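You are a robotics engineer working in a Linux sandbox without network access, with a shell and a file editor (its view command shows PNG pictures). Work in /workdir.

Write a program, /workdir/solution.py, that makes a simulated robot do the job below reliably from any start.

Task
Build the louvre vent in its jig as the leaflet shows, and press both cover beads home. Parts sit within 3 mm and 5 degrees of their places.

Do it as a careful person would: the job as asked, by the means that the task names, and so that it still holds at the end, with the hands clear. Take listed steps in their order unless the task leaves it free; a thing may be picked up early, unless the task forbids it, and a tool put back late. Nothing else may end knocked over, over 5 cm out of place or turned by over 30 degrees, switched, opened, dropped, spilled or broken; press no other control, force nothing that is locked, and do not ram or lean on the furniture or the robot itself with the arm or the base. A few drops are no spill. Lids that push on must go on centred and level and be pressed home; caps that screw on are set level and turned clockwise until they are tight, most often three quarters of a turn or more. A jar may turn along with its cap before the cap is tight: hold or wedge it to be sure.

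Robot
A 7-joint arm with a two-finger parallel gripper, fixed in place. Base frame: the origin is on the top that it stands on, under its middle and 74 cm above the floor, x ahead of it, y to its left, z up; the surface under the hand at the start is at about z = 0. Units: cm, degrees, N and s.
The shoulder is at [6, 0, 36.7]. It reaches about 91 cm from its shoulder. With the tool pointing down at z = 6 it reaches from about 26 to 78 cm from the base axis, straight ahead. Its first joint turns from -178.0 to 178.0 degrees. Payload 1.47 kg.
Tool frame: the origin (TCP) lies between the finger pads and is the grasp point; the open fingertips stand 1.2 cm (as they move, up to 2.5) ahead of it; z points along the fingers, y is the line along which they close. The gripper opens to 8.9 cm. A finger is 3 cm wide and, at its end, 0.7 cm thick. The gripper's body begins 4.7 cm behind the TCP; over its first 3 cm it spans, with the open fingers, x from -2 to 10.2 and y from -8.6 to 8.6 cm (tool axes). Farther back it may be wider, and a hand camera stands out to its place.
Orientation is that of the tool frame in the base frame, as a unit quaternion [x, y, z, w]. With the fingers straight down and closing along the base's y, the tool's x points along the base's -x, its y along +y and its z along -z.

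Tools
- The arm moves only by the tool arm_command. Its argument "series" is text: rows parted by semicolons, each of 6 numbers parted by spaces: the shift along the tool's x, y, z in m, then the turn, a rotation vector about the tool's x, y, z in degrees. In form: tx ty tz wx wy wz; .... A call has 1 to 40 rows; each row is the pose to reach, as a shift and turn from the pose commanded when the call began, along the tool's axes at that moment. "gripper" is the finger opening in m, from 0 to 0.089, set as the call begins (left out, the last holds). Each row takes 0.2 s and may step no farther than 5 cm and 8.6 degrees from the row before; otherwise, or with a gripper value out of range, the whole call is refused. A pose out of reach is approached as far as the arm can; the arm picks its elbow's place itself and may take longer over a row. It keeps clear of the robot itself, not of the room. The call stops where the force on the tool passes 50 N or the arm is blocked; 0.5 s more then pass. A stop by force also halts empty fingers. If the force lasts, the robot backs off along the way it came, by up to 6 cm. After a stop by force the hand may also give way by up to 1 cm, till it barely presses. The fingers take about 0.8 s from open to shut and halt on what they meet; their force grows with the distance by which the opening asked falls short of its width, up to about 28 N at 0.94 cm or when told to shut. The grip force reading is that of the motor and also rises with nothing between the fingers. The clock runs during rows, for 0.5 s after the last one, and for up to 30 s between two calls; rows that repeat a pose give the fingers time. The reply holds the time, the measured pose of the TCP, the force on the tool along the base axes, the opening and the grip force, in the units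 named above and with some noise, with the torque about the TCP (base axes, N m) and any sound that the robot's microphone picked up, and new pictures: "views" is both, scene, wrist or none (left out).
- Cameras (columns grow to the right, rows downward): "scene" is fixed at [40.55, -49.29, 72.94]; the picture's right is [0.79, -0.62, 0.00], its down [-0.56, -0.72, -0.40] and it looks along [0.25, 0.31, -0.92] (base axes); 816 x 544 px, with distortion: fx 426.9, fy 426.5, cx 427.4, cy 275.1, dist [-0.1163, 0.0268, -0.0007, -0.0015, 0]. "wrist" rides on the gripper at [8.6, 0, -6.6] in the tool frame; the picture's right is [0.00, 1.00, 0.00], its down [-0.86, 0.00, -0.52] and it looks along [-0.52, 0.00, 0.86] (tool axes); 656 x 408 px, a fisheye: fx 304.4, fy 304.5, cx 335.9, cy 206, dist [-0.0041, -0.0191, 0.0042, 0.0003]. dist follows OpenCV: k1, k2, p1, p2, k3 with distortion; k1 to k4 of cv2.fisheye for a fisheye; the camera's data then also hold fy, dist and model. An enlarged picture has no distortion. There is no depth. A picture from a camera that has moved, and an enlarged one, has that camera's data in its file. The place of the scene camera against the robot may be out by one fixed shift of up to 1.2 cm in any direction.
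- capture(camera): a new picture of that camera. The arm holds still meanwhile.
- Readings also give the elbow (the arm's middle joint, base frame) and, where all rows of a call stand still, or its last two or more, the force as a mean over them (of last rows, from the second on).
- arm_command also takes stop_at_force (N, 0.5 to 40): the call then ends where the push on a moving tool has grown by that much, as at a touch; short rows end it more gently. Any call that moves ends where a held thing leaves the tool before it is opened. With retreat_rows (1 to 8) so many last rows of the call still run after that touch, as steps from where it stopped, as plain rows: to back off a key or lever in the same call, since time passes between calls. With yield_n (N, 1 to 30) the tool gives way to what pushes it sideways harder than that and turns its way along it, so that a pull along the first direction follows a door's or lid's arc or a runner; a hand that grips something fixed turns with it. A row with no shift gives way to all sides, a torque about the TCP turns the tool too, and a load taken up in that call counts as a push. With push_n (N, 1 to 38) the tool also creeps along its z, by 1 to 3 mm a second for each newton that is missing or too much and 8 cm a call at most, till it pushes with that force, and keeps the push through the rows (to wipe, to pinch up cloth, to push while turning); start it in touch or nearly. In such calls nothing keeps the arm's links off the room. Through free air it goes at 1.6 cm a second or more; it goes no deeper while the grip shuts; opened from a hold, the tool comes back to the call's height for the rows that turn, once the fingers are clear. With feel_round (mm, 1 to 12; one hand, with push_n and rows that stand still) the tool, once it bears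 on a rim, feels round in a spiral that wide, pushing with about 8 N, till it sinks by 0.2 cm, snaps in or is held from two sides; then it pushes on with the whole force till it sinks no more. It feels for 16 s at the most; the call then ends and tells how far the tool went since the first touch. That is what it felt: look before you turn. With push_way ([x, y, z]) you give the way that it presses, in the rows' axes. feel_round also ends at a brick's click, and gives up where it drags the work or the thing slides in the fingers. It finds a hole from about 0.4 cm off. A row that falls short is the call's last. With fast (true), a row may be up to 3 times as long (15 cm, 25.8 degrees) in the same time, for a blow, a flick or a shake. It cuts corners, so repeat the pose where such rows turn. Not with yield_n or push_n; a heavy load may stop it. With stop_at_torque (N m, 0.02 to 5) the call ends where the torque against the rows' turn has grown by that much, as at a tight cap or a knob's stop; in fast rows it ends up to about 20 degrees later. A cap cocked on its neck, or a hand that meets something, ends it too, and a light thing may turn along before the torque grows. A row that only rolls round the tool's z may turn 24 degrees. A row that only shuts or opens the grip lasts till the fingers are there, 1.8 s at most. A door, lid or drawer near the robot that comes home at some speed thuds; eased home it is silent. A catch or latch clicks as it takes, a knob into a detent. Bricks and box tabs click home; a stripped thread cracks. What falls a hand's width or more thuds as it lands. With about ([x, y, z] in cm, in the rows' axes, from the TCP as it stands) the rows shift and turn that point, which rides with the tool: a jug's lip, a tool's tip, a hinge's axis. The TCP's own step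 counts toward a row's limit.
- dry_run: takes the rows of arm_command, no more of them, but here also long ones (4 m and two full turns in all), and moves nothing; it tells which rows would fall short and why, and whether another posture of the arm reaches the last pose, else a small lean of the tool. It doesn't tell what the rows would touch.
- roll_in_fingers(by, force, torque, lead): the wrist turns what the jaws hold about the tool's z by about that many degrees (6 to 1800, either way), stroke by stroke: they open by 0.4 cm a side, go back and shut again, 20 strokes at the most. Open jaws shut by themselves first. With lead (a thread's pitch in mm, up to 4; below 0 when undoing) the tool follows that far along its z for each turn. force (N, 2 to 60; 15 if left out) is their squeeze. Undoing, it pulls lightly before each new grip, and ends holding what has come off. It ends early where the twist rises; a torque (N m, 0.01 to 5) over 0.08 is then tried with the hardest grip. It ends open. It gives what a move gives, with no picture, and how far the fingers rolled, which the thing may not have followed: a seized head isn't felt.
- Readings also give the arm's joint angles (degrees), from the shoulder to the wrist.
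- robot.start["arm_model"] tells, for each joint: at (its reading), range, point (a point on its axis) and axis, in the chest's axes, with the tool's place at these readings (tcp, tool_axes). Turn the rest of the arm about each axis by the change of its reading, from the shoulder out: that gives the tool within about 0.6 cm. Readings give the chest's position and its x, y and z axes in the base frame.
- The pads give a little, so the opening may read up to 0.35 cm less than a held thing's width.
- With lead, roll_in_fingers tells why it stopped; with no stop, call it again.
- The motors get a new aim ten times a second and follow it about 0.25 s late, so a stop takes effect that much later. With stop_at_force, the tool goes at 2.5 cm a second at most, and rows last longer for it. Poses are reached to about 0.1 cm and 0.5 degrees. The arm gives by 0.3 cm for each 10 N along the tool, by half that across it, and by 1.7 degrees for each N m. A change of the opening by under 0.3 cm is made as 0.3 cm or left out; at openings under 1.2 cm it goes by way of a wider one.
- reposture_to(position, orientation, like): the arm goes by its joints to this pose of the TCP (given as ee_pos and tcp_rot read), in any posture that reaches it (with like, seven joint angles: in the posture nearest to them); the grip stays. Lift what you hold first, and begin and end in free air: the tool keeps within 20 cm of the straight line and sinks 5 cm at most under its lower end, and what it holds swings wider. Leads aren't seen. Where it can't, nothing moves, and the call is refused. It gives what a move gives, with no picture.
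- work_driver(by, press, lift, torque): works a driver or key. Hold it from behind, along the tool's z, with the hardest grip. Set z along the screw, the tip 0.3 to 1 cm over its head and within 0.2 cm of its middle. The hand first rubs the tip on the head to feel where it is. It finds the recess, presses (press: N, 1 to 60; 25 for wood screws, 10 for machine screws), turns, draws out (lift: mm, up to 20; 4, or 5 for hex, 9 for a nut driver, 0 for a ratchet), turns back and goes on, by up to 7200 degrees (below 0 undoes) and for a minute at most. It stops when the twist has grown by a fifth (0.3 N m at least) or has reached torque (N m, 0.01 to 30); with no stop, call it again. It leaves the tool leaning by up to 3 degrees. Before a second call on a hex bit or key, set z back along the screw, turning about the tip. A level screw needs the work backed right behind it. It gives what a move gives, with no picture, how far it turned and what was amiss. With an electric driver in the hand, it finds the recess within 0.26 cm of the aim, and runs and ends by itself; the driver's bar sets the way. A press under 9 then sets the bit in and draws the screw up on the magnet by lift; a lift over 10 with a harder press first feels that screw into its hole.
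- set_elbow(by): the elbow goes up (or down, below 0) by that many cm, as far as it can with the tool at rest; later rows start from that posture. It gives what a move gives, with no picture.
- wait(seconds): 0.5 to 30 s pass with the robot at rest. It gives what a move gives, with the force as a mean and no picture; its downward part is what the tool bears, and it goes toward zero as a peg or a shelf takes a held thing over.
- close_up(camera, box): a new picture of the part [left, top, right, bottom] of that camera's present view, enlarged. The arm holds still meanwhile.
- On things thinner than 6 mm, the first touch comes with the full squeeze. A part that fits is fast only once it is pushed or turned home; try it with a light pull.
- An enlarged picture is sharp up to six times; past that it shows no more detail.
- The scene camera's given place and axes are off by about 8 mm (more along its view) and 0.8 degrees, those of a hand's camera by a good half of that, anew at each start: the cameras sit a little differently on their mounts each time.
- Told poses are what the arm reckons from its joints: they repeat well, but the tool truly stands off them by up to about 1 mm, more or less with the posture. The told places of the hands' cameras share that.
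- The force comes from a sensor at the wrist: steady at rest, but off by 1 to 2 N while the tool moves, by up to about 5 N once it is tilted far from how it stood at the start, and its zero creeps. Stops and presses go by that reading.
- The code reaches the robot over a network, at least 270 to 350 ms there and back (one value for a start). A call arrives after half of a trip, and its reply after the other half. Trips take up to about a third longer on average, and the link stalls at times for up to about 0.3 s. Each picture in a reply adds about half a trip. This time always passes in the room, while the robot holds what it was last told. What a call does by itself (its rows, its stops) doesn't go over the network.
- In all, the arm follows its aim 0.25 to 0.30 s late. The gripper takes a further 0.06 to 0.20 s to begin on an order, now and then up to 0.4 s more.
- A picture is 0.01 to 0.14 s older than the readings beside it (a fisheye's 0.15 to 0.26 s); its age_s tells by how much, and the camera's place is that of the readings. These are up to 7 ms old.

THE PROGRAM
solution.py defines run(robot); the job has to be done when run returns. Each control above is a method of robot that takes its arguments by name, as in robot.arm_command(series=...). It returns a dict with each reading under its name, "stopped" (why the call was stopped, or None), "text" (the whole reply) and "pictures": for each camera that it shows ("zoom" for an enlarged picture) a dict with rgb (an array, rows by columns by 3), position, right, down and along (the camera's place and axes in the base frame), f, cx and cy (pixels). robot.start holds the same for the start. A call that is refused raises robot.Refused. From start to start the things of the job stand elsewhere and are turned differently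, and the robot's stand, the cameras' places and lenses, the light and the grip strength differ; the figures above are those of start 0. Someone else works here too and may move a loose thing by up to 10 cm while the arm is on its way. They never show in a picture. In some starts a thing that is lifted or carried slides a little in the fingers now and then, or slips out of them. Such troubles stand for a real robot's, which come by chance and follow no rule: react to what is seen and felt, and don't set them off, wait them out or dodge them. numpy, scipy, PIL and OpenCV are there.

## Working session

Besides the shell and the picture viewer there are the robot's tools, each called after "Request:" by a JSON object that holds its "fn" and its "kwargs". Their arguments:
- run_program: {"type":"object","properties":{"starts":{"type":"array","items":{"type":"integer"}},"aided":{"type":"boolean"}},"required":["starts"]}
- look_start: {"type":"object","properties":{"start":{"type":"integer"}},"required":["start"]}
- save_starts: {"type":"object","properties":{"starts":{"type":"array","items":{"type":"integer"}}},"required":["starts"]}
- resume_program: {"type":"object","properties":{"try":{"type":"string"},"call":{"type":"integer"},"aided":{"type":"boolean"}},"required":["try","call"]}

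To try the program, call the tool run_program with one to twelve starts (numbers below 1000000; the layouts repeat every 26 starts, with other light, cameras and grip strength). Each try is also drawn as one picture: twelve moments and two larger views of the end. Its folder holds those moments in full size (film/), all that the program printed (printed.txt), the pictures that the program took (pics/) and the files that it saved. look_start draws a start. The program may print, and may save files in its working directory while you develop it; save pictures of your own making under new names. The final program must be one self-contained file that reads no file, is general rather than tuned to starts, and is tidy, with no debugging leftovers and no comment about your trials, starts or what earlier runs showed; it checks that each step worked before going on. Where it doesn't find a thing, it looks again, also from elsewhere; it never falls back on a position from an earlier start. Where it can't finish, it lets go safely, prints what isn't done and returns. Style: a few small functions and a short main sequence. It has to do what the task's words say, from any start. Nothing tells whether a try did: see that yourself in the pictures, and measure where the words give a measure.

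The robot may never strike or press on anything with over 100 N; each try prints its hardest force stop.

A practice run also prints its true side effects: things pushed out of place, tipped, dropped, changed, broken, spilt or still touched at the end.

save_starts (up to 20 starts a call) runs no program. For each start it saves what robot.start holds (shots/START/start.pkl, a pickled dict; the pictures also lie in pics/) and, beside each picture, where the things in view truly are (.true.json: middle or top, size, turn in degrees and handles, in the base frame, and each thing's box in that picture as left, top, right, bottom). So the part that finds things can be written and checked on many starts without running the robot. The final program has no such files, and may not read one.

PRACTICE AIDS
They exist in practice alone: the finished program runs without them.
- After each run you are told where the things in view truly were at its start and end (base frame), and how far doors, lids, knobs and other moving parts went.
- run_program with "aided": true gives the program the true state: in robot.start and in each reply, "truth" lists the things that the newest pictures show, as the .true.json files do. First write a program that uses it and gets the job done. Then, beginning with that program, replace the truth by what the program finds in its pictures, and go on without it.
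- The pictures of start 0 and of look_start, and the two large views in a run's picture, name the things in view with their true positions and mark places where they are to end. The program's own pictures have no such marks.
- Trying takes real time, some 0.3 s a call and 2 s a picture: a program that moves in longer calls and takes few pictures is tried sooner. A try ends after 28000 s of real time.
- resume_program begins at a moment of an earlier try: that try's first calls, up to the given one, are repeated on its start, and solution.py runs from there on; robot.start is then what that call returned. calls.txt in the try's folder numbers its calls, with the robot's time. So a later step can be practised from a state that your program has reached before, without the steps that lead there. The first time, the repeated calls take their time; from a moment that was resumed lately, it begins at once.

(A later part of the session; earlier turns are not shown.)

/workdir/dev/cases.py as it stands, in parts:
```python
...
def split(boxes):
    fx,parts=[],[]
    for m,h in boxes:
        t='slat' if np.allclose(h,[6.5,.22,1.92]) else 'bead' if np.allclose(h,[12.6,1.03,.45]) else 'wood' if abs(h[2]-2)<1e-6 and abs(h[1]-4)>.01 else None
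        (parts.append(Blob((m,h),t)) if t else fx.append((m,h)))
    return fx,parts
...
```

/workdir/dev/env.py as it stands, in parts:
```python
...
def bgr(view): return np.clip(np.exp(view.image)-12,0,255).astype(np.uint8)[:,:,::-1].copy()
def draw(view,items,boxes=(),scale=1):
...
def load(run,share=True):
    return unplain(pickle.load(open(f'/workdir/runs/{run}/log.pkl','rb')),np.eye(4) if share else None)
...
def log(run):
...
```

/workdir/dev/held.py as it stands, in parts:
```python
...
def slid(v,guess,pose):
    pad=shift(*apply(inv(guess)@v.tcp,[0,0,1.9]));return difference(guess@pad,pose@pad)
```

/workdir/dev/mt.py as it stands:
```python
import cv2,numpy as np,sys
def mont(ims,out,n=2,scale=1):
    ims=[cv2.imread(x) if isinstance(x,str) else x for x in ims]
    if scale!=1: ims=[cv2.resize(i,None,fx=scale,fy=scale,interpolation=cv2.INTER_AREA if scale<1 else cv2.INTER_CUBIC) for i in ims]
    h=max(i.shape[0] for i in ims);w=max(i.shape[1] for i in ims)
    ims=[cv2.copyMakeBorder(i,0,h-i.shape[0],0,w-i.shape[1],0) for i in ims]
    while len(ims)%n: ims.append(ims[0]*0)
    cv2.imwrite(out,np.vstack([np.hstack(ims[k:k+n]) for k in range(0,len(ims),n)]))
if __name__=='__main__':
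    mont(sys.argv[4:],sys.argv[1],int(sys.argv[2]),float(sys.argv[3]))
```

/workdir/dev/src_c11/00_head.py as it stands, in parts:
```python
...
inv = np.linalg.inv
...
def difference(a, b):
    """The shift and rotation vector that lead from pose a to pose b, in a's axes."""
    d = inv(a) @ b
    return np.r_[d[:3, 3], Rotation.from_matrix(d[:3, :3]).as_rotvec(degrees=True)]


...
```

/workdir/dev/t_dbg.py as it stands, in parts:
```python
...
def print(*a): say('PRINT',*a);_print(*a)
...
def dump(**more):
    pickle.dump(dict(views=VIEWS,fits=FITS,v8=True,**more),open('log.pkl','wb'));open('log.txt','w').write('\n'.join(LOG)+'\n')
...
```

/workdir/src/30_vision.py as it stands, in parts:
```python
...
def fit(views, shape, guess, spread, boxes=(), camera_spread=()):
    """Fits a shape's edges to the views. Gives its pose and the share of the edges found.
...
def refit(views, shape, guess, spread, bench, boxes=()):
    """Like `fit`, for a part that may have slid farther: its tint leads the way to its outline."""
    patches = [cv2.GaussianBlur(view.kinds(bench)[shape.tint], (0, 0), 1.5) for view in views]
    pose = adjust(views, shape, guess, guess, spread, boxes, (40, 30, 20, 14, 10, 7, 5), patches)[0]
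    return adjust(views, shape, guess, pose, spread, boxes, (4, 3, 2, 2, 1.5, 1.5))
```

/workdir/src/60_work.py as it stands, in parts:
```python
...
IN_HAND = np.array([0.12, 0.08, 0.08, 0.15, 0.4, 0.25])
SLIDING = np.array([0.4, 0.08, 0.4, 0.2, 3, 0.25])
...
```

```bash
cd /workdir && python3 - <<'E'
t=open('runs/030_start139/log.txt').read()
seg=t.split(' pick ')[8]
print('\n'.join(l[:150] for l in seg.split('\n') if any(k in l for k in ('grasp','measure','sight','LINE5',' touch','fit#','deviation'))  and 'group' not in l)[:9000])
E
```

```text
c432 t822.6 grasp [ 1.   -0.   -1.35  0.   -0.   -0.  ] to [10.86  0.    6.72] roll 40
  fit#192 slat v[74] 0.82 d=[ 0.    0.02  0.02 -0.    0.07  0.13]
  refit#fit#193 slat v[74] 0.84 d=[-0.11  0.02  0.04 -0.01  2.27  0.06]
 measure_held c439 t834.3 slid [-0.11  0.02  0.04 -0.01  2.27  0.06]
 sight c439 t834.3 seat [-0.01 -0.1   0.01  0.02  0.09  0.03]
   LINE5 ok=False went [-0.01  0.01  0.33  0.14  0.12 -0.33] left [ 0.02 -0.02  0.82 -0.04  0.12  0.17] F0 [-0.4  0.6  0.2] F [-0.2  0.4  0. ]
  fit#195 slat v[75] 0.60 d=[ 0.    0.03  0.01  0.01 -0.    0.01]
  refit#fit#196 slat v[75] 0.80 d=[-0.07  0.07  0.58  0.03  2.81 -0.07]
 measure_held c446 t844.0 slid [-0.15  0.09  0.62  0.02  5.08 -0.02]
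 sight c446 t844.0 seat [ 0.01 -0.07 -0.    0.06  0.04  0.05]
   LINE5 ok=False went [-0.02  0.    0.12 -0.   -0.21 -0.08] left [ 0.15 -0.09  1.14  0.49  0.31  0.06] F0 [-0.8  1.1  5.1] F [-0.4  0.4  1.5]
  fit#198 slat v[76] 0.63 d=[ 0.01 -0.02  0.01 -0.    0.   -0.03]
  refit#fit#199 slat v[76] 0.56 d=[-0.04  0.02  0.29  0.    1.26 -0.09]
 measure_held c453 t853.2 slid [-0.14  0.08  0.62  0.01  5.08 -0.04]
 sight c453 t853.2 seat [ 0.03 -0.09 -0.02  0.09  0.03  0.09]
   LINE5 ok=False went [ 0.    0.04  0.14 -0.15 -0.33 -0.11] left [ 0.13 -0.03  1.   -0.02  0.63  0.14] F0 [-0.1 -0.1  1.9] F [-0.4  0.3  0.4]
  fit#201 slat v[77] 0.52 d=[ 0.03  0.02  0.02  0.    0.02 -0.1 ]
  refit#fit#202 slat v[77] 0.78 d=[-0.08  0.05  0.49  0.03  1.3  -0.12]
 measure_held c460 t862.4 slid [-0.18  0.13  1.12  0.04  6.38 -0.16]
 sight c460 t862.4 seat [ 0.   -0.07 -0.04  0.05  0.03  0.06]
   LINE5 ok=False went [ 0.16  0.07  0.91 -0.26 -0.07 -0.13] left [ 0.07 -0.07  0.42  0.58  0.99  0.5 ] F0 [-1.3 -1.2  5.2] F [-0.4  0.6  0. ]
  fit#204 slat v[78] 0.75 d=[ 0.05  0.    0.01  0.01 -0.06 -0.08]
  refit#fit#205 slat v[78] 0.78 d=[ 0.17 -0.   -0.01  0.02 -1.93 -0.12]
 measure_held c467 t872.7 slid [-0.01  0.12  1.09  0.05  4.44 -0.29]
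 sight c467 t872.7 seat [ 0.03 -0.05 -0.01  0.07  0.01  0.08]
   LINE5 ok=False went [ 0.02 -0.    0.43 -0.5  -0.34  0.26] left [ 0.12 -0.04  0.71  0.25  0.15 -0.14] F0 [0.6 0.7 1.1] F [0.4 0.2 0.9]
  fit#207 slat v[79] 0.80 d=[ 0.04 -0.03 -0.01 -0.01 -0.05 -0.06]
  refit#fit#208 slat v[79] 0.79 d=[ 0.   -0.04 -0.11 -0.   -1.98 -0.11]
 measure_held c474 t882.1 slid [ 0.03  0.09  1.08  0.04  4.4  -0.34]
 sight c474 t882.1 seat [ 0.03 -0.06  0.    0.11 -0.01  0.11]
   LINE5 ok=False went [-0.04  0.01  0.42 -0.12 -0.03 -0.25] left [ 0.13 -0.04  0.73  0.06  0.13 -0.11] F0 [-0.2  0.3  0.1] F [-0.6  0.5  2. ]
  fit#210 slat v[80] 0.75 d=[ 0.05 -0.02 -0.   -0.01 -0.07 -0.07]
  refit#fit#211 slat v[80] 0.77 d=[ 0.   -0.03 -0.17 -0.01 -2.03 -0.13]
 measure_held c481 t891.7 slid [ 0.08  0.07  1.07  0.03  4.33 -0.41]
 sight c481 t891.7 seat [ 0.02 -0.09 -0.04  0.1   0.01  0.11]
   LINE5 ok=False went [ 0.07  0.06  0.59 -0.11 -0.43 -0.15] left [ 0.06 -0.05  0.57  0.06  0.21  0.19] F0 [-0.6  0.3  0.1] F [-1.4  0.2  2.2]
  fit#213 slat v[81] 0.76 d=[ 0.01  0.   -0.02 -0.01 -0.05 -0.05]
  refit#fit#214 slat v[81] 0.78 d=[ 0.   -0.01 -0.2  -0.01 -1.95 -0.08]
 measure_held c488 t901.5 slid [ 0.07  0.07  0.88  0.01  2.38 -0.49]
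 sight c488 t901.5 seat [ 0.03 -0.08 -0.01  0.11  0.01  0.11]
   LINE5 ok=False went [ 0.01 -0.01  0.41 -0.   -0.28 -0.23] left [ 0.13 -0.03  0.79  0.13  0.36 -0.31] F0 [2.1 1.1 3. ] F [2.4 1.2 1.9]
  fit#216 slat v[82] 0.76 d=[ 0.    0.01 -0.01 -0.01 -0.05  0.  ]
  refit#fit#217 slat v[82] 0.78 d=[-0.05  0.   -0.12  0.   -0.94  0.03]
 measure_held c495 t910.9 slid [ 0.07  0.07  0.86  0.    2.33 -0.49]
 sight c495 t910.9 seat [-0.03 -0.07 -0.    0.09 -0.12  0.1 ]
   LINE5 ok=False went [-0.07 -0.05  0.48  0.01  0.03  0.25] left [ 0.05 -0.04  0.64  0.12 -0.02 -0.52] F0 [-1.2  2.8  1.4] F [-0.4  1.6  1.5]
  fit#219 slat v[83] 0.78 d=[-0.01 -0.01 -0.02 -0.01 -0.02  0.03]
  refit#fit#220 slat v[83] 0.77 d=[ 0.01 -0.02 -0.28 -0.01 -0.5   0.1 ]
 measure_held c502 t921.3 slid [ 0.07  0.06  0.84 -0.01  2.31 -0.46]
 sight c502 t921.3 seat [-0.05 -0.07  0.01  0.04 -0.11  0.04]
   LINE5 ok=False went [-0.05  0.04  0.33 -0.   -0.11 -0.04] left [ 0.04  0.01  0.73  0.2   0.08 -0.19] F0 [-0.5  0.5  0.3] F [-0.2  0.5  1.3]
  fit#222 slat v[84] 0.56 d=[-0.04  0.01 -0.01 -0.    0.    0.03]
  refit#fit#223 slat v[84] 0.80 d=[ 0.02 -0.02 -0.43 -0.02 -1.72  0.2 ]
 measure_held c509 t930.7 slid [ 0.07  0.04  0.41 -0.02  0.59 -0.26]
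 sight c509 t930.7 seat [ 0.04  0.05 -0.08 -0.09  0.1  -0.11]
   LINE5 ok=False went [-0.05  0.01  0.82 -0.11 -0.35 -0.37] left [ 0.01 -0.03  0.3   0.31  0.33  0.05] F0 [ 0.2 -0.2  0.3] F [ 0.   0.3 -0.1]
  fit#225 slat v[85] 0.77 d=[-0.    0.   -0.02 -0.01 -0.06  0.07]
  refit#fit#226 slat v[85] 0.81 d=[-0.03 -0.   -0.1  -0.01 -1.33  0.1 ]
 measure_held c516 t940.9 slid [ 0.04  0.04  0.31 -0.04 -0.74 -0.16]
 sight c516 t940.9 seat [ 0.02 -0.05 -0.02  0.01 -0.02 -0.04]
   LINE5 ok=True went [ 0.01 -0.03  1.01 -0.    0.11  0.04] left [-0.05 -0.05  0.04  0.09 -0.09 -0.14] F0 [0.3 2.3 1.3] F [-0.3  2.1  3.3]
 touch c519 t948.2 left 0.19 [ 0.02 -0.09  0.17 -0.06 -0.12 -0.03] F[-0.1  1.5  6. ]
  fit#229 slat v[86] 0.84 d=[ 0.    0.02  0.08 -0.    0.   -0.16]
  fit#230 slat v[86] 0.83 d=[ 0.01  0.02  0.01 -0.   -0.02 -0.2 ]
  fit#231 slat v[86] 0.49 d=[ 0.   -0.1   0.05 -0.02 -0.   -0.29]
  fit#232 slat v[86] 0.77 d=[-0.   -0.09  0.08 -0.02 -0.   -0.3 ]
  fit#233 slat v[86] 0.69 d=[-0.01 -0.07  0.11 -0.02  0.01 -0.33]
  fit#234 slat v[86] 0.77 d=[-0.02 -0.06  0.07 -0.02 -0.01 -0.3 ]
  fit#235 slat v[86] 0.69 d=[-0.02 -0.06 -0.06 -0.02 -0.02 -0.3 ]
  fit#236 slat v[86] 0.53 d=[ 0.01 -0.04  0.05 -0.01 -0.   -0.33]
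 deviation c524 t955.2 0.07977215384319614
 touch c527 t960.8 left 0.05 [-0.02 -0.04 -0.02 -0.06 -0.08 -0.14] F[-0.4  0.4  0.4]
  fit#237 slat v[87] 0.95 d=[-0.04  0.03  0.1   0.06  0.04  0.  ]
  fit#238 slat v[87] 0.96 d=[-0.03  0.03  0.02  0.01  0.02  0.02]
 touch c532 t975.7 left 0.05 [ 0.01 -0.02 -0.04 -0.12  0.02  0.24] F[0.4 0.  0.5]
```

```bash
cd /workdir && cat > dev/b3.py <<'E'
exec(open('/workdir/dev/env.py').read())
L=log(sys.argv[1]);ims=[]
for k in map(int,sys.argv[2:]):
    f=L['fits'][k];v=f['V'][0]
    ims.append(np.vstack([cv2.resize(bgr(v),None,fx=2,fy=2,interpolation=cv2.INTER_CUBIC)[330:980,520:780],draw(v,[(f['S'],f['pose'])],scale=2)[330:980,520:780]]))
mont(ims,'/workdir/pics/m.png',len(ims))
E
python3 dev/b3.py 030_start139 192 193 196 202 214 226
```

```text
(no output)
```

View /workdir/pics/m.png

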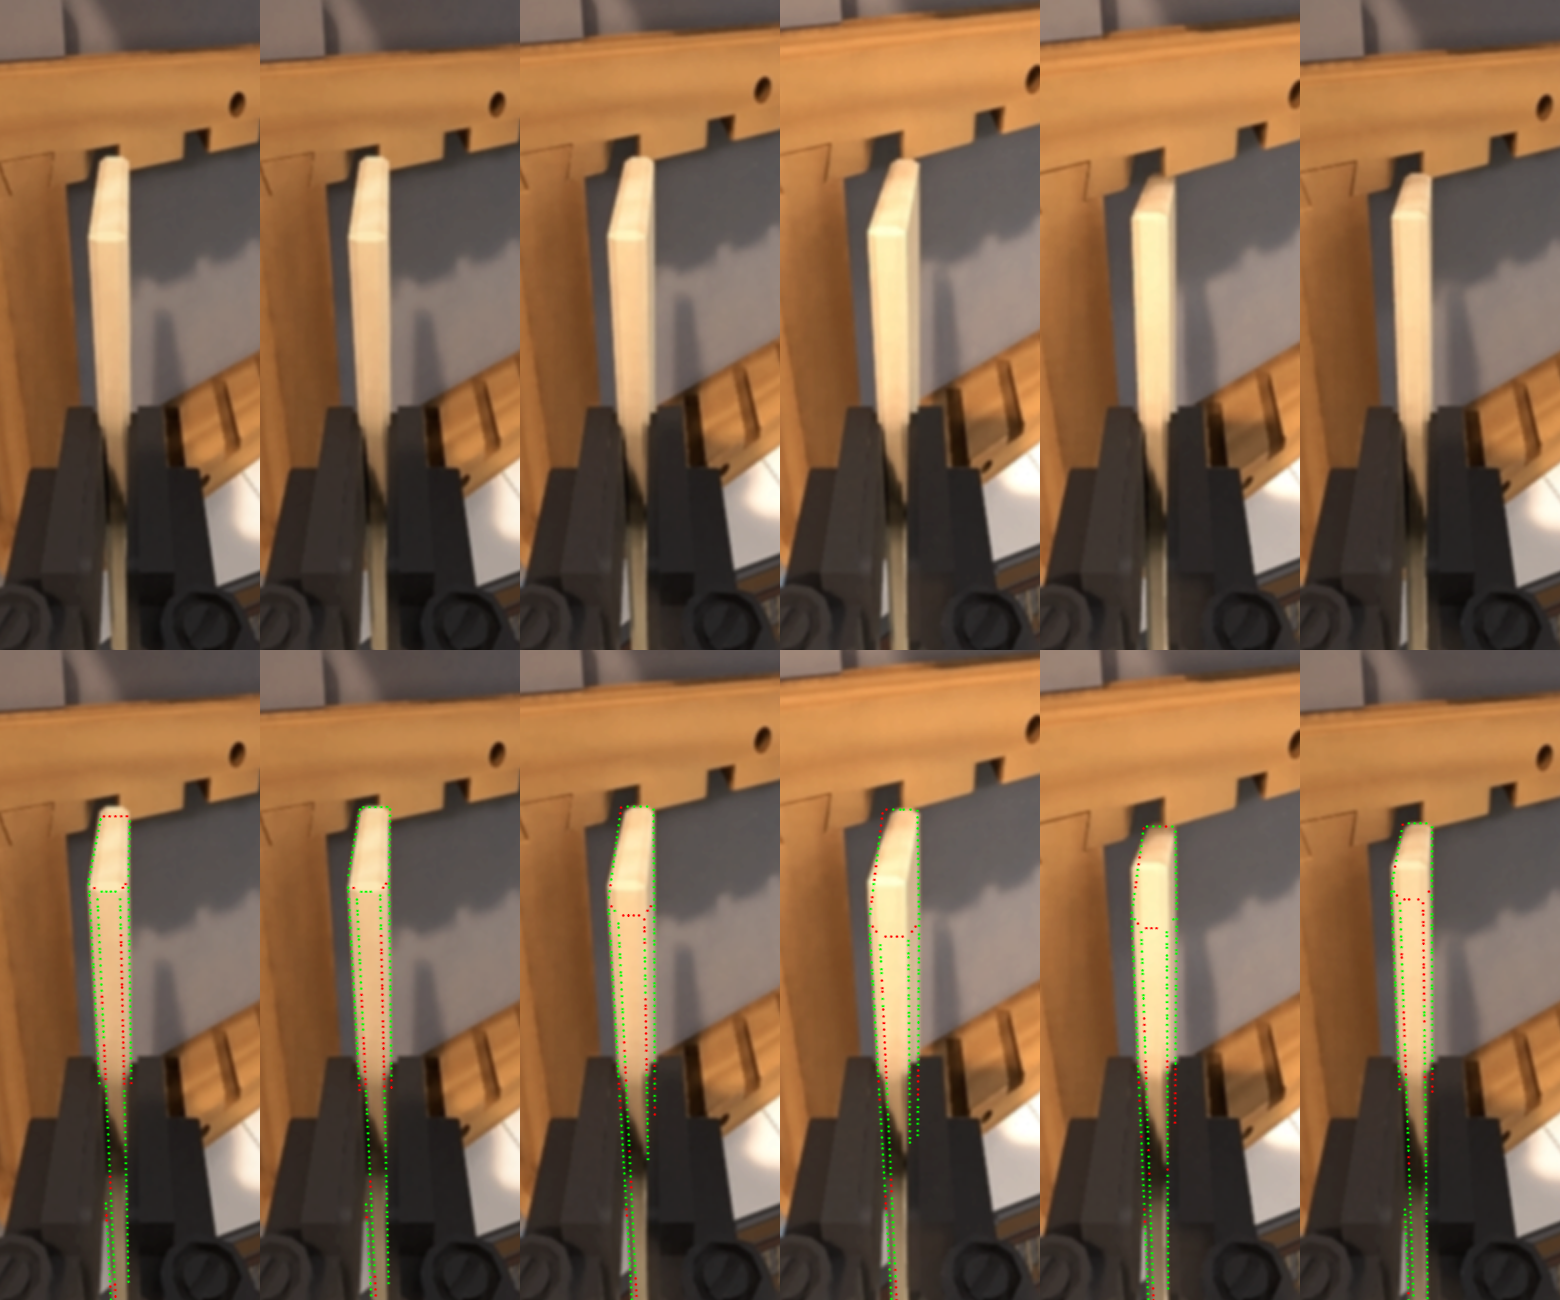

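```bash
cd /workdir; cat > dev/b4.py <<'E'
exec(open('/workdir/dev/env.py').read())
import re
R=float(sys.argv[1]);name=sys.argv[2]
for run in sys.argv[3:]:
  for d in sorted(glob.glob(f'/workdir/runs/{run}*')):
    L=log(d.split('/')[-1]);F=L['fits'];t=open(d+'/log.txt').read()
    for seg in t.split(' pick ')[1:]:
        ks=[int(k) for k in re.findall(rf'refit#fit#(\d+) {name}',seg)]
        if not ks or ' sight ' not in seg: continue
        held=h0=inv(F[ks[0]]['V'][0].tcp)@F[ks[0]]['guess']
        for n,k in enumerate(ks):
            f=F[k];tcp=f['V'][0].tcp;guess=tcp@held;old=f if f['share']>F[k-1]['share']+.02 else F[k-1]
            firm=fit(f['V'],f['S'],guess,IN_HAND);slid=refit(f['V'],f['S'],guess,SLIDING+[0,0,0,R,0,0],L['bench'])
            p,s=slid if slid[1]>firm[1]+.02 else firm;held=inv(tcp)@p
            print(d[-12:],k,n,len(ks),f"old {old['share']:.2f}",difference(tcp@h0,old['pose']),f'new {s:.2f}','S' if p is slid[0] else 'f',difference(tcp@h0,p),f'slid {slid[1]:.2f} roll {difference(tcp@h0,slid[0])[3]:.1f}',flush=True)
    del L,F
E
(python3 dev/b4.py 3 slat 030_start139 025_start78 025_start99 025_start103 > /tmp/a.txt &  python3 dev/b4.py 3 slat 030_start132 026_start114 025_start87 026_start112 > /tmp/b.txt; wait); awk '$4>=5' /tmp/a.txt /tmp/b.txt | cut -c8-175
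```

```text
rt139 193 0 12 old 0.84 [-0.11  0.02  0.04 -0.01  2.27  0.06] new 0.85 S [-0.11  0.02  0.03 -0.12  2.28  0.05] slid 0.85 roll -0.1
rt139 196 1 12 old 0.80 [-0.15  0.09  0.62  0.02  5.08 -0.02] new 0.80 S [-0.15  0.09  0.59  0.39  4.9  -0.01] slid 0.80 roll 0.4
rt139 199 2 12 old 0.63 [-0.14  0.08  0.62  0.01  5.08 -0.04] new 0.63 f [-0.14  0.07  0.6   0.39  4.88 -0.04] slid 0.64 roll 2.0
rt139 202 3 12 old 0.78 [-0.18  0.13  1.12  0.04  6.38 -0.16] new 0.78 S [-0.16  0.12  1.06  0.83  6.33 -0.19] slid 0.78 roll 0.8
rt139 205 4 12 old 0.78 [-0.01  0.12  1.09  0.05  4.44 -0.29] new 0.79 S [ 0.01  0.12  1.05  0.35  4.4  -0.28] slid 0.79 roll 0.4
rt139 208 5 12 old 0.80 [ 0.03  0.09  1.08  0.04  4.4  -0.34] new 0.80 f [ 0.04  0.09  1.04  0.34  4.35 -0.34] slid 0.78 roll 0.0
rt139 211 6 12 old 0.75 [ 0.08  0.07  1.07  0.03  4.33 -0.41] new 0.76 f [ 0.05  0.07  1.02  0.32  4.29 -0.44] slid 0.76 roll -0.0
rt139 214 7 12 old 0.78 [ 0.07  0.07  0.88  0.01  2.38 -0.49] new 0.75 f [ 0.08  0.07  1.    0.31  4.23 -0.51] slid 0.76 roll -0.1
rt139 217 8 12 old 0.76 [ 0.07  0.07  0.86  0.    2.33 -0.49] new 0.75 f [ 0.08  0.08  0.99  0.3   4.18 -0.56] slid 0.77 roll -0.1
rt139 220 9 12 old 0.78 [ 0.07  0.06  0.84 -0.01  2.31 -0.46] new 0.77 S [ 0.08  0.06  0.67 -0.59  2.72 -0.45] slid 0.77 roll -0.6
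rt139 223 10 12 old 0.80 [ 0.07  0.04  0.41 -0.02  0.59 -0.26] new 0.81 S [ 0.08  0.05  0.44 -1.27  1.03 -0.29] slid 0.81 roll -1.3
rt139 226 11 12 old 0.81 [ 0.04  0.04  0.31 -0.04 -0.74 -0.16] new 0.82 S [ 0.05  0.04  0.33 -0.39 -0.49 -0.18] slid 0.82 roll -0.4
art78 199 0 10 old 0.83 [ 0.47  0.   -0.05  0.01 -0.81 -0.06] new 0.81 f [ 0.01 -0.    0.    0.01 -0.01 -0.03] slid 0.81 roll 0.6
art78 202 1 10 old 0.81 [ 0.48  0.   -0.04  0.02 -0.82 -0.12] new 0.80 S [ 0.47 -0.   -0.09  0.66 -0.93 -0.1 ] slid 0.80 roll 0.7
art78 205 2 10 old 0.83 [ 0.5   0.   -0.08  0.03 -1.46 -0.16] new 0.84 S [ 0.62  0.   -0.18  0.55 -2.47 -0.18] slid 0.84 roll 0.6
art78 208 3 10 old 0.83 [ 0.51 -0.01 -0.07  0.03 -1.48 -0.2 ] new 0.87 S [ 0.74 -0.01 -0.31  0.69 -4.25 -0.18] slid 0.87 roll 0.7
art78 211 4 10 old 0.83 [ 0.5   0.01 -0.07  0.03 -1.51 -0.26] new 0.85 f [ 0.72  0.01 -0.3   0.69 -4.26 -0.16] slid 0.86 roll 0.8
art78 214 5 10 old 0.68 [ 0.78  0.02  0.2   0.04 -3.82 -0.29] new 0.74 f [ 0.7  -0.02 -0.3   0.7  -4.28 -0.12] slid 0.68 roll 0.6
art78 217 6 10 old 0.71 [ 0.75  0.01  0.19  0.04 -4.36 -0.33] new 0.77 f [ 0.69 -0.04 -0.29  0.7  -4.3  -0.08] slid 0.71 roll 0.7
art78 220 7 10 old 0.70 [ 0.74  0.03  0.2   0.04 -4.39 -0.39] new 0.72 S [ 0.64 -0.01  0.1   0.87 -6.3  -0.04] slid 0.72 roll 0.9
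art78 223 8 10 old 0.70 [ 0.73  0.03  0.22  0.04 -4.42 -0.43] new 0.71 f [ 0.64 -0.02  0.11  0.87 -6.32 -0.01] slid 0.68 roll 0.6
art78 226 9 10 old 0.69 [ 0.73  0.05  0.23  0.05 -4.45 -0.48] new 0.72 S [ 0.63 -0.01  0.54  0.39 -8.92  0.01] slid 0.72 roll 0.4
art99 134 0 10 old 0.71 [-0.33  0.02  0.07  0.02  1.06 -0.06] new 0.79 S [-0.31  0.01  0.05  0.7   1.07 -0.04] slid 0.79 roll 0.7
art99 137 1 10 old 0.62 [-0.11  0.01  0.29  0.    1.38 -0.12] new 0.76 S [-0.34 -0.02  0.5   1.37  2.74 -0.07] slid 0.76 roll 1.4
art99 140 2 10 old 0.62 [-0.25  0.01  0.44  0.01  3.01 -0.17] new 0.81 S [-0.48 -0.02  0.62  1.21  5.27 -0.09] slid 0.81 roll 1.2
art99 143 3 10 old 0.62 [-0.25 -0.    0.45  0.01  3.34 -0.2 ] new 0.80 S [-0.57 -0.03  0.76  1.02  5.75 -0.11] slid 0.80 roll 1.0
art99 146 4 10 old 0.67 [-0.24  0.    0.45  0.01  3.52 -0.24] new 0.82 f [-0.58 -0.03  0.75  1.02  5.79 -0.14] slid 0.82 roll 1.1
art99 149 5 10 old 0.65 [-0.39 -0.01  0.57  0.03  5.18 -0.29] new 0.77 S [-0.61 -0.02  0.69  0.7   7.67 -0.18] slid 0.77 roll 0.7
art99 152 6 10 old 0.66 [-0.42  0.01  0.58  0.04  5.21 -0.33] new 0.78 f [-0.61 -0.01  0.69  0.69  7.67 -0.22] slid 0.75 roll 0.6
art99 155 7 10 old 0.68 [-0.45 -0.02  0.57  0.06  5.21 -0.34] new 0.76 f [-0.62 -0.04  0.68  0.69  7.66 -0.24] slid 0.78 roll 0.8
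art99 158 8 10 old 0.67 [-0.46 -0.02  0.58  0.07  5.23 -0.38] new 0.76 S [-0.61 -0.03  0.66  0.64  8.2  -0.28] slid 0.76 roll 0.6
art99 161 9 10 old 0.66 [-0.47 -0.02  0.58  0.09  5.25 -0.39] new 0.79 S [-0.58 -0.03  0.59  0.59  8.58 -0.28] slid 0.79 roll 0.6
rt103 114 0 10 old 0.79 [-0.02 -0.02 -0.01  0.    0.02 -0.13] new 0.79 f [-0.02 -0.02 -0.01  0.    0.02 -0.13] slid 0.80 roll 0.0
rt103 117 1 10 old 0.80 [-0.08 -0.03 -0.03  0.    0.03 -0.21] new 0.79 f [-0.08 -0.03 -0.03  0.    0.03 -0.21] slid 0.81 roll -0.0
rt103 120 2 10 old 0.81 [-0.11 -0.04 -0.05  0.01  0.01 -0.23] new 0.81 f [-0.11 -0.04 -0.05  0.01  0.01 -0.23] slid 0.82 roll -0.0
rt103 123 3 10 old 0.74 [-0.15 -0.04  0.09  0.01 -1.23 -0.28] new 0.82 S [-0.09 -0.05  0.08  3.56 -0.37 -0.29] slid 0.82 roll 3.6
rt103 126 4 10 old 0.72 [-0.09 -0.05 -0.05  0.01  0.01 -0.45] new 0.81 f [-0.12 -0.05  0.07  3.57 -0.37 -0.39] slid 0.83 roll 3.8
rt103 129 5 10 old 0.66 [-0.09 -0.05 -0.04  0.01  0.01 -0.49] new 0.78 f [-0.12 -0.05  0.08  3.58 -0.34 -0.48] slid 0.79 roll 3.9
rt103 132 6 10 old 0.68 [-0.08 -0.08 -0.05  0.02 -0.   -0.55] new 0.81 S [-0.18 -0.07  0.35  3.89  0.04 -0.49] slid 0.81 roll 3.9
rt103 135 7 10 old 0.70 [-0.16 -0.06  0.27  0.02  0.04 -0.58] new 0.81 f [-0.18 -0.08  0.35  3.89  0.03 -0.58] slid 0.76 roll 3.8
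rt103 138 8 10 old 0.77 [-0.09 -0.06 -0.06  0.02 -0.06 -0.49] new 0.81 S [-0.16 -0.06  0.08  0.17 -1.43 -0.52] slid 0.81 roll 0.2
rt103 141 9 10 old 0.79 [-0.1  -0.04 -0.15  0.03 -0.9  -0.44] new 0.77 f [-0.16 -0.05  0.07  0.18 -1.45 -0.48] slid 0.77 roll 0.5
rt132 156 0 6 old 0.85 [ 0.01 -0.01 -0.03  0.01  0.03  0.12] new 0.85 f [ 0.01 -0.01 -0.03  0.    0.03  0.12] slid 0.86 roll 0.0
rt132 159 1 6 old 0.88 [ 0.14 -0.02 -0.23  0.02 -0.57  0.11] new 0.87 f [ 0.04 -0.03 -0.05  0.02  0.05  0.17] slid 0.86 roll 0.5
rt132 162 2 6 old 0.80 [ 0.19 -0.02 -0.12  0.03 -2.61  0.17] new 0.89 S [ 0.07 -0.03  0.09  3.72 -0.35  0.28] slid 0.89 roll 3.7
rt132 165 3 6 old 0.80 [ 0.08 -0.05 -0.31  0.03 -1.29  0.2 ] new 0.90 S [ 0.06 -0.06 -0.32  3.67 -0.99  0.23] slid 0.90 roll 3.7
rt132 168 4 6 old 0.82 [ 0.04 -0.02 -0.35  0.03 -0.79  0.17] new 0.91 f [ 0.05 -0.02 -0.33  3.67 -0.96  0.16] slid 0.91 roll 3.4
rt132 171 5 6 old 0.82 [ 0.04 -0.02 -0.36  0.04 -0.76  0.18] new 0.91 f [ 0.04 -0.02 -0.34  3.67 -0.91  0.15] slid 0.91 roll 3.2
art87 148 0 5 old 0.77 [-0.02  0.04 -0.03  0.01 -1.85 -0.02] new 0.83 S [ 0.02  0.06  0.09  0.15 -2.21  0.  ] slid 0.83 roll 0.2
art87 151 1 5 old 0.79 [-0.03  0.05 -0.03  0.02 -1.83  0.04] new 0.82 S [ 0.06  0.09  0.38 -0.28 -2.62  0.1 ] slid 0.82 roll -0.3
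art87 154 2 5 old 0.79 [-0.04  0.04 -0.03  0.03 -1.82  0.1 ] new 0.82 f [ 0.05  0.08  0.4  -0.28 -2.62  0.17] slid 0.80 roll -0.7
art87 157 3 5 old 0.80 [-0.02  0.05  0.1   0.03 -2.2   0.16] new 0.84 S [ 0.08  0.1   0.58 -0.79 -2.8   0.2 ] slid 0.84 roll -0.8
art87 160 4 5 old 0.80 [-0.04  0.04 -0.04  0.04 -1.82  0.08] new 0.81 f [ 0.09  0.11  0.6  -0.79 -2.85  0.2 ] slid 0.82 roll -1.0
```

```bash
cd /workdir && cat > dev/b5.py <<'E'
exec(open('/workdir/dev/env.py').read())
import re
TW=np.array([0.12,0.08,0.06,3,3,0.25])
name=sys.argv[1];least=int(sys.argv[2]);OUT={}
for run in sys.argv[3:]:
  for d in sorted(glob.glob(f'/workdir/runs/{run}*')):
    L=log(d.split('/')[-1]);F=L['fits'];t=open(d+'/log.txt').read()
    for seg in t.split(' pick ')[1:]:
        ks=[int(k) for k in re.findall(rf'refit#fit#(\d+) {name}',seg)]
        if len(ks)<least or ' sight ' not in seg: continue
        held=h0=inv(F[ks[0]]['V'][0].tcp)@F[ks[0]]['guess']
        for n,k in enumerate(ks):
            f=F[k];tcp=f['V'][0].tcp;guess=tcp@held;old=f if f['share']>F[k-1]['share']+.02 else F[k-1]
            fits=[fit(f['V'],f['S'],guess,IN_HAND)]+[refit(f['V'],f['S'],g,sp,L['bench']) for g,sp in((guess,TW),(tcp@h0,TW),(guess,SLIDING))]
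            sc=[s-b-0.5*max(0,difference(tcp@h0,p)[2]-.1) for (p,s),b in zip(fits,(0,.02,.02,.025))]
            i=int(np.argmax(sc));p,s=fits[i];held=inv(tcp)@p;OUT[d.split('/')[-1],k]=p
            print(d[-7:],k,n,len(ks),f"old {old['share']:.2f}",difference(tcp@h0,old['pose']),f'new {s:.2f}','ftTS'[i],difference(tcp@h0,p),np.array([x[1] for x in fits]),flush=True)
    del L,F
pickle.dump(OUT,open(f'/tmp/b5_{sys.argv[3]}.pkl','wb'))
E
(python3 dev/b5.py slat 4 030_start139 025_start78 025_start99 > /tmp/a.txt &  python3 dev/b5.py slat 5 030_start132 025_start103 025_start87 > /tmp/b.txt; wait); cat /tmp/a.txt /tmp/b.txt | cut -c3-175
```

```text
rt139 193 0 12 old 0.84 [-0.11  0.02  0.04 -0.01  2.27  0.06] new 0.84 t [-0.06  0.02 -0.   -0.21  2.66  0.04] [0.82 0.84 0.84 0.84]
rt139 196 1 12 old 0.80 [-0.15  0.09  0.62  0.02  5.08 -0.02] new 0.80 t [-0.04  0.03 -0.    1.67  4.1   0.07] [0.69 0.8  0.76 0.79]
rt139 199 2 12 old 0.63 [-0.14  0.08  0.62  0.01  5.08 -0.04] new 0.81 t [-0.03  0.   -0.01  4.1   3.17  0.07] [0.76 0.81 0.8  0.69]
rt139 202 3 12 old 0.78 [-0.18  0.13  1.12  0.04  6.38 -0.16] new 0.84 S [ 0.06 -0.01 -0.27  4.06  3.04  0.13] [0.81 0.8  0.77 0.84]
rt139 205 4 12 old 0.78 [-0.01  0.12  1.09  0.05  4.44 -0.29] new 0.76 T [ 0.04  0.01 -0.    1.49 -2.32  0.  ] [0.67 0.68 0.76 0.75]
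rt139 208 5 12 old 0.80 [ 0.03  0.09  1.08  0.04  4.4  -0.34] new 0.84 t [ 0.05 -0.   -0.    2.42 -2.97  0.08] [0.79 0.84 0.8  0.61]
rt139 211 6 12 old 0.75 [ 0.08  0.07  1.07  0.03  4.33 -0.41] new 0.83 f [ 0.04 -0.    0.    2.42 -2.98  0.1 ] [0.83 0.82 0.79 0.83]
rt139 214 7 12 old 0.78 [ 0.07  0.07  0.88  0.01  2.38 -0.49] new 0.81 f [ 0.06  0.01  0.01  2.41 -3.02  0.1 ] [0.81 0.8  0.77 0.82]
rt139 217 8 12 old 0.76 [ 0.07  0.07  0.86  0.    2.33 -0.49] new 0.71 f [ 0.03  0.02  0.02  2.41 -3.04  0.08] [0.71 0.72 0.63 0.66]
rt139 220 9 12 old 0.78 [ 0.07  0.06  0.84 -0.01  2.31 -0.46] new 0.78 S [-0.17  0.04  0.35  2.4  -2.6   0.01] [0.62 0.63 0.6  0.78]
rt139 223 10 12 old 0.80 [ 0.07  0.04  0.41 -0.02  0.59 -0.26] new 0.80 T [-0.01  0.03  0.01  0.01  0.15 -0.12] [0.78 0.8  0.8  0.76]
rt139 226 11 12 old 0.81 [ 0.04  0.04  0.31 -0.04 -0.74 -0.16] new 0.80 f [ 0.01  0.03  0.03  0.01  0.16 -0.15] [0.8  0.81 0.81 0.82]
art78 199 0 10 old 0.83 [ 0.47  0.   -0.05  0.01 -0.81 -0.06] new 0.81 f [ 0.01 -0.    0.    0.01 -0.01 -0.03] [0.81 0.81 0.81 0.83]
art78 202 1 10 old 0.81 [ 0.48  0.   -0.04  0.02 -0.82 -0.12] new 0.81 S [ 0.48 -0.   -0.05  0.02 -0.83 -0.11] [0.78 0.78 0.74 0.81]
art78 205 2 10 old 0.83 [ 0.5   0.   -0.08  0.03 -1.46 -0.16] new 0.84 S [ 0.62  0.01 -0.11  0.04 -2.05 -0.17] [0.81 0.83 0.79 0.84]
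art78 208 3 10 old 0.83 [ 0.51 -0.01 -0.07  0.03 -1.48 -0.2 ] new 0.85 t [ 0.58 -0.   -0.11  0.31 -3.43 -0.2 ] [0.83 0.85 0.81 0.83]
art78 211 4 10 old 0.83 [ 0.5   0.01 -0.07  0.03 -1.51 -0.26] new 0.84 f [ 0.56  0.02 -0.12  0.31 -3.42 -0.22] [0.84 0.85 0.8  0.84]
art78 214 5 10 old 0.68 [ 0.78  0.02  0.2   0.04 -3.82 -0.29] new 0.72 t [ 0.59  0.02 -0.11  0.59 -6.53 -0.3 ] [0.69 0.72 0.64 0.71]
art78 217 6 10 old 0.71 [ 0.75  0.01  0.19  0.04 -4.36 -0.33] new 0.73 f [ 0.62  0.01 -0.1   0.59 -6.56 -0.33] [0.73 0.73 0.67 0.69]
art78 220 7 10 old 0.70 [ 0.74  0.03  0.2   0.04 -4.39 -0.39] new 0.71 f [ 0.61  0.03 -0.08  0.6  -6.59 -0.35] [0.71 0.69 0.69 0.72]
art78 223 8 10 old 0.70 [ 0.73  0.03  0.22  0.04 -4.42 -0.43] new 0.69 f [ 0.6   0.03 -0.06  0.61 -6.64 -0.39] [0.69 0.68 0.69 0.7 ]
art78 226 9 10 old 0.69 [ 0.73  0.05  0.23  0.05 -4.45 -0.48] new 0.75 f [ 0.6   0.04 -0.05  0.61 -6.67 -0.41] [0.75 0.74 0.54 0.7 ]
art99 134 0 10 old 0.71 [-0.33  0.02  0.07  0.02  1.06 -0.06] new 0.81 S [-0.31  0.02  0.06  0.02  1.13 -0.07] [0.74 0.73 0.73 0.81]
art99 137 1 10 old 0.62 [-0.11  0.01  0.29  0.    1.38 -0.12] new 0.70 t [-0.33 -0.    0.07  0.88  2.34 -0.12] [0.66 0.7  0.69 0.74]
art99 140 2 10 old 0.62 [-0.25  0.01  0.44  0.01  3.01 -0.17] new 0.77 t [-0.35 -0.01  0.07  1.19  3.99 -0.15] [0.71 0.77 0.66 0.78]
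art99 143 3 10 old 0.62 [-0.25 -0.    0.45  0.01  3.34 -0.2 ] new 0.74 f [-0.35 -0.01  0.09  1.19  4.   -0.16] [0.74 0.76 0.71 0.81]
art99 146 4 10 old 0.67 [-0.24  0.    0.45  0.01  3.52 -0.24] new 0.79 t [-0.37 -0.01  0.1   1.32  6.01 -0.12] [0.77 0.79 0.73 0.8 ]
art99 149 5 10 old 0.65 [-0.39 -0.01  0.57  0.03  5.18 -0.29] new 0.72 f [-0.39 -0.    0.1   1.32  6.03 -0.16] [0.72 0.72 0.68 0.73]
art99 152 6 10 old 0.66 [-0.42  0.01  0.58  0.04  5.21 -0.33] new 0.73 t [-0.4   0.02  0.11  0.58  8.47 -0.15] [0.67 0.73 0.61 0.72]
art99 155 7 10 old 0.68 [-0.45 -0.02  0.57  0.06  5.21 -0.34] new 0.78 t [-0.38 -0.01  0.12  0.6  10.96 -0.15] [0.67 0.78 0.62 0.8 ]
art99 158 8 10 old 0.67 [-0.46 -0.02  0.58  0.07  5.23 -0.38] new 0.80 f [-0.38 -0.01  0.13  0.6  10.98 -0.18] [0.8  0.79 0.64 0.81]
art99 161 9 10 old 0.66 [-0.47 -0.02  0.58  0.09  5.25 -0.39] new 0.81 f [-0.37 -0.01  0.14  0.59 10.99 -0.17] [0.81 0.79 0.62 0.8 ]
rt132 156 0 6 old 0.85 [ 0.01 -0.01 -0.03  0.01  0.03  0.12] new 0.85 f [ 0.01 -0.01 -0.03  0.    0.03  0.12] [0.85 0.85 0.85 0.86]
rt132 159 1 6 old 0.88 [ 0.14 -0.02 -0.23  0.02 -0.57  0.11] new 0.87 f [ 0.04 -0.03 -0.05  0.02  0.05  0.17] [0.87 0.88 0.87 0.87]
rt132 162 2 6 old 0.80 [ 0.19 -0.02 -0.12  0.03 -2.61  0.17] new 0.89 t [ 0.04 -0.03 -0.04  3.82 -0.61  0.28] [0.73 0.89 0.85 0.79]
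rt132 165 3 6 old 0.80 [ 0.08 -0.05 -0.31  0.03 -1.29  0.2 ] new 0.90 S [ 0.06 -0.06 -0.34  3.82 -1.08  0.23] [0.86 0.86 0.85 0.9 ]
rt132 168 4 6 old 0.82 [ 0.04 -0.02 -0.35  0.03 -0.79  0.17] new 0.91 f [ 0.05 -0.02 -0.34  3.82 -1.    0.16] [0.91 0.9  0.88 0.91]
rt132 171 5 6 old 0.82 [ 0.04 -0.02 -0.36  0.04 -0.76  0.18] new 0.90 f [ 0.04 -0.02 -0.35  3.82 -0.95  0.16] [0.9  0.9  0.87 0.91]
rt103 114 0 10 old 0.79 [-0.02 -0.02 -0.01  0.    0.02 -0.13] new 0.79 f [-0.02 -0.02 -0.01  0.    0.02 -0.13] [0.79 0.78 0.78 0.81]
rt103 117 1 10 old 0.80 [-0.08 -0.03 -0.03  0.    0.03 -0.21] new 0.79 f [-0.08 -0.03 -0.03  0.    0.03 -0.21] [0.79 0.78 0.81 0.81]
rt103 120 2 10 old 0.81 [-0.11 -0.04 -0.05  0.01  0.01 -0.23] new 0.81 f [-0.11 -0.04 -0.05  0.01  0.01 -0.23] [0.81 0.8  0.79 0.82]
rt103 123 3 10 old 0.74 [-0.15 -0.04  0.09  0.01 -1.23 -0.28] new 0.82 T [-0.03 -0.03  0.    3.57  0.5  -0.07] [0.68 0.8  0.82 0.72]
rt103 126 4 10 old 0.72 [-0.09 -0.05 -0.05  0.01  0.01 -0.45] new 0.82 f [-0.06 -0.03 -0.01  3.57  0.49 -0.21] [0.82 0.81 0.83 0.82]
rt103 129 5 10 old 0.66 [-0.09 -0.05 -0.04  0.01  0.01 -0.49] new 0.82 T [-0.03 -0.01  0.01  3.82  1.22 -0.08] [0.79 0.79 0.82 0.78]
rt103 132 6 10 old 0.68 [-0.08 -0.08 -0.05  0.02 -0.   -0.55] new 0.82 f [-0.04 -0.04  0.01  3.83  1.24 -0.21] [0.82 0.8  0.8  0.79]
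rt103 135 7 10 old 0.70 [-0.16 -0.06  0.27  0.02  0.04 -0.58] new 0.77 f [-0.04 -0.05  0.02  3.84  1.25 -0.36] [0.77 0.77 0.77 0.75]
rt103 138 8 10 old 0.77 [-0.09 -0.06 -0.06  0.02 -0.06 -0.49] new 0.81 T [-0.05 -0.01 -0.01  0.23 -0.75 -0.04] [0.69 0.81 0.81 0.7 ]
rt103 141 9 10 old 0.79 [-0.1  -0.04 -0.15  0.03 -0.9  -0.44] new 0.81 f [-0.11 -0.02 -0.04  0.24 -0.76 -0.14] [0.81 0.81 0.78 0.82]
art87 148 0 5 old 0.77 [-0.02  0.04 -0.03  0.01 -1.85 -0.02] new 0.83 S [ 0.02  0.06  0.07  0.01 -2.12  0.  ] [0.66 0.69 0.69 0.83]
art87 151 1 5 old 0.79 [-0.03  0.05 -0.03  0.02 -1.83  0.04] new 0.71 T [ 0.01  0.04 -0.    0.6  -0.94  0.01] [0.68 0.67 0.71 0.8 ]
art87 154 2 5 old 0.79 [-0.04  0.04 -0.03  0.03 -1.82  0.1 ] new 0.72 f [-0.    0.03 -0.    0.6  -0.92  0.03] [0.72 0.73 0.72 0.69]
art87 157 3 5 old 0.80 [-0.02  0.05  0.1   0.03 -2.2   0.16] new 0.72 f [ 0.    0.03 -0.01  0.6  -0.91  0.05] [0.72 0.7  0.7  0.72]
art87 160 4 5 old 0.80 [-0.04  0.04 -0.04  0.04 -1.82  0.08] new 0.81 S [-0.04  0.05 -0.02  0.61 -1.72  0.04] [0.74 0.77 0.75 0.81]
```

```bash
cd /workdir && cat > dev/b6.py <<'E'
exec(open('/workdir/dev/env.py').read())
import re
TW=np.array([0.12,0.08,0.06,3,3,0.25]);R=[]
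for run in sys.argv[1:]:
  for d in sorted(glob.glob(f'/workdir/runs/{run}*')):
    L=log(d.split('/')[-1]);F=L['fits'];t=open(d+'/log.txt').read()
    for seg in t.split(' pick ')[1:]:
        ks=[int(k) for k in re.findall(rf'refit#fit#(\d+) ',seg)]
        if not ks or ' sight ' not in seg: continue
        f=F[ks[0]];guess=f['guess']
        fits=[fit(f['V'],f['S'],guess,IN_HAND)]+[refit(f['V'],f['S'],guess,sp,L['bench']) for sp in(TW,SLIDING)]
        R.append((d[-7:],ks[0],f['shape'],len(ks),[(difference(guess,p),s) for p,s in fits]))
        for v in f['V']: v.__dict__.pop('image',None)
    del L,F
pickle.dump(R,open(f'/tmp/b6_{sys.argv[1]}.pkl','wb'))
E
(python3 dev/b6.py 025 & python3 dev/b6.py 026 028; wait); python3 - <<'E'
import pickle,numpy as np
np.set_printoptions(precision=2,suppress=True,linewidth=190)
R=sum((pickle.load(open(f'/tmp/b6_{r}.pkl','rb')) for r in('025','026')),[])
for name in('side','end','slat','bead'):
    S=[r for r in R if r[2]==name];roll=np.array([r[4][1][0][3] for r in S]);print(name,len(S),'twist roll pct',np.percentile(roll,[2,16,50,84,98]),'firm z',np.percentile([r[4][0][0][2] for r in S],[50,90,99]))
    for r in S:
        sc=[s-b-.5*max(0,d[2]-.15) for (d,s),b in zip(r[4],(0,.02,.025))];i=int(np.argmax(sc));o=2 if r[4][2][1]>r[4][0][1]+.02 else 0
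        if i!=o and (abs(r[4][i][0]-r[4][o][0])>[.08,.05,.1,.7,.7,.2]).any(): print('  ',r[0],r[1],'tries',r[3],'old','fts'[o],f'{r[4][o][1]:.2f}',r[4][o][0],'new','fts'[i],f'{r[4][i][1]:.2f}',r[4][i][0])
E
```

```text
side 45 twist roll pct [-1.81 -0.88  0.07  1.34  1.98] firm z [-0.03  0.02  0.08]
   tart103 43 tries 1 old f 0.88 [-0.1   0.03 -0.05  0.01  0.36 -0.01] new t 0.92 [-0.1   0.02 -0.05  1.51  0.36 -0.03]
   start99 43 tries 1 old f 0.86 [ 0.    0.01  0.04 -0.02  0.05  0.04] new t 0.93 [-0.01  0.01  0.04 -0.84  0.04  0.05]
   tart105 19 tries 1 old f 0.90 [ 0.05  0.03 -0.08  0.01  0.    0.07] new t 0.93 [ 0.05  0.02 -0.05  2.13  0.09  0.07]
   tart132 19 tries 12 old f 0.95 [-0.01 -0.01  0.01 -0.01  0.18  0.01] new t 0.97 [-0.   -0.    0.01 -1.79  0.13  0.01]
end 45 twist roll pct [-0.41 -0.08  0.09  0.31  0.6 ] firm z [-0.    0.05  0.09]
slat 135 twist roll pct [-0.9  -0.29  0.14  0.53  0.97] firm z [-0.    0.01  0.02]
   start87 132 tries 1 old f 0.77 [-0.01 -0.    0.01 -0.    0.02 -0.06] new t 0.81 [-0.06 -0.   -0.   -1.08  1.43 -0.01]
   tart112 102 tries 2 old f 0.77 [-0.06  0.01 -0.01  0.    0.    0.04] new t 0.80 [-0.03  0.01 -0.01 -0.01  1.05  0.05]
   tart112 113 tries 1 old s 0.80 [-0.19 -0.   -0.03 -0.01 -0.17  0.04] new f 0.77 [-0.08 -0.   -0.02 -0.    0.03  0.02]
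   tart112 132 tries 1 old s 0.83 [-0.19 -0.    0.01 -0.02  0.38 -0.01] new f 0.81 [-0.07 -0.   -0.02 -0.    0.06 -0.02]
   tart114 119 tries 4 old s 0.87 [-0.1   0.    0.32  0.02  1.77  0.04] new t 0.87 [-0.03 -0.02  0.01  0.69  1.85  0.05]
   tart126 109 tries 1 old s 0.80 [-0.11 -0.01  0.22  0.02 -0.62 -0.05] new f 0.77 [-0.03 -0.01  0.01  0.01  0.04 -0.06]
   tart126 117 tries 1 old s 0.75 [-0.2   0.    0.16  0.03 -0.32 -0.1 ] new f 0.72 [-0.06 -0.   -0.01  0.01  0.02 -0.08]
   tart132 164 tries 1 old s 0.91 [-0.    0.01 -0.15 -0.01  0.32  0.04] new f 0.89 [ 0.03  0.01 -0.03 -0.    0.06  0.05]
bead 44 twist roll pct [-1.12 -0.08  0.48  0.9   1.21] firm z [0.03 0.09 0.15]
   start91 201 tries 1 old s 0.92 [-0.1  -0.04  0.04  0.01 -0.24 -0.03] new t 0.91 [-0.1  -0.05  0.03  0.93 -0.24 -0.02]
   tart109 190 tries 1 old s 0.88 [-0.06  0.01 -0.02  0.   -0.22 -0.01] new t 0.89 [-0.06  0.   -0.01  0.74 -0.19 -0.01]
   tart121 220 tries 1 old f 0.80 [-0.01  0.02  0.07 -0.01 -0.33  0.21] new t 0.87 [-0.01  0.01  0.05 -0.73 -0.55  0.25]
```

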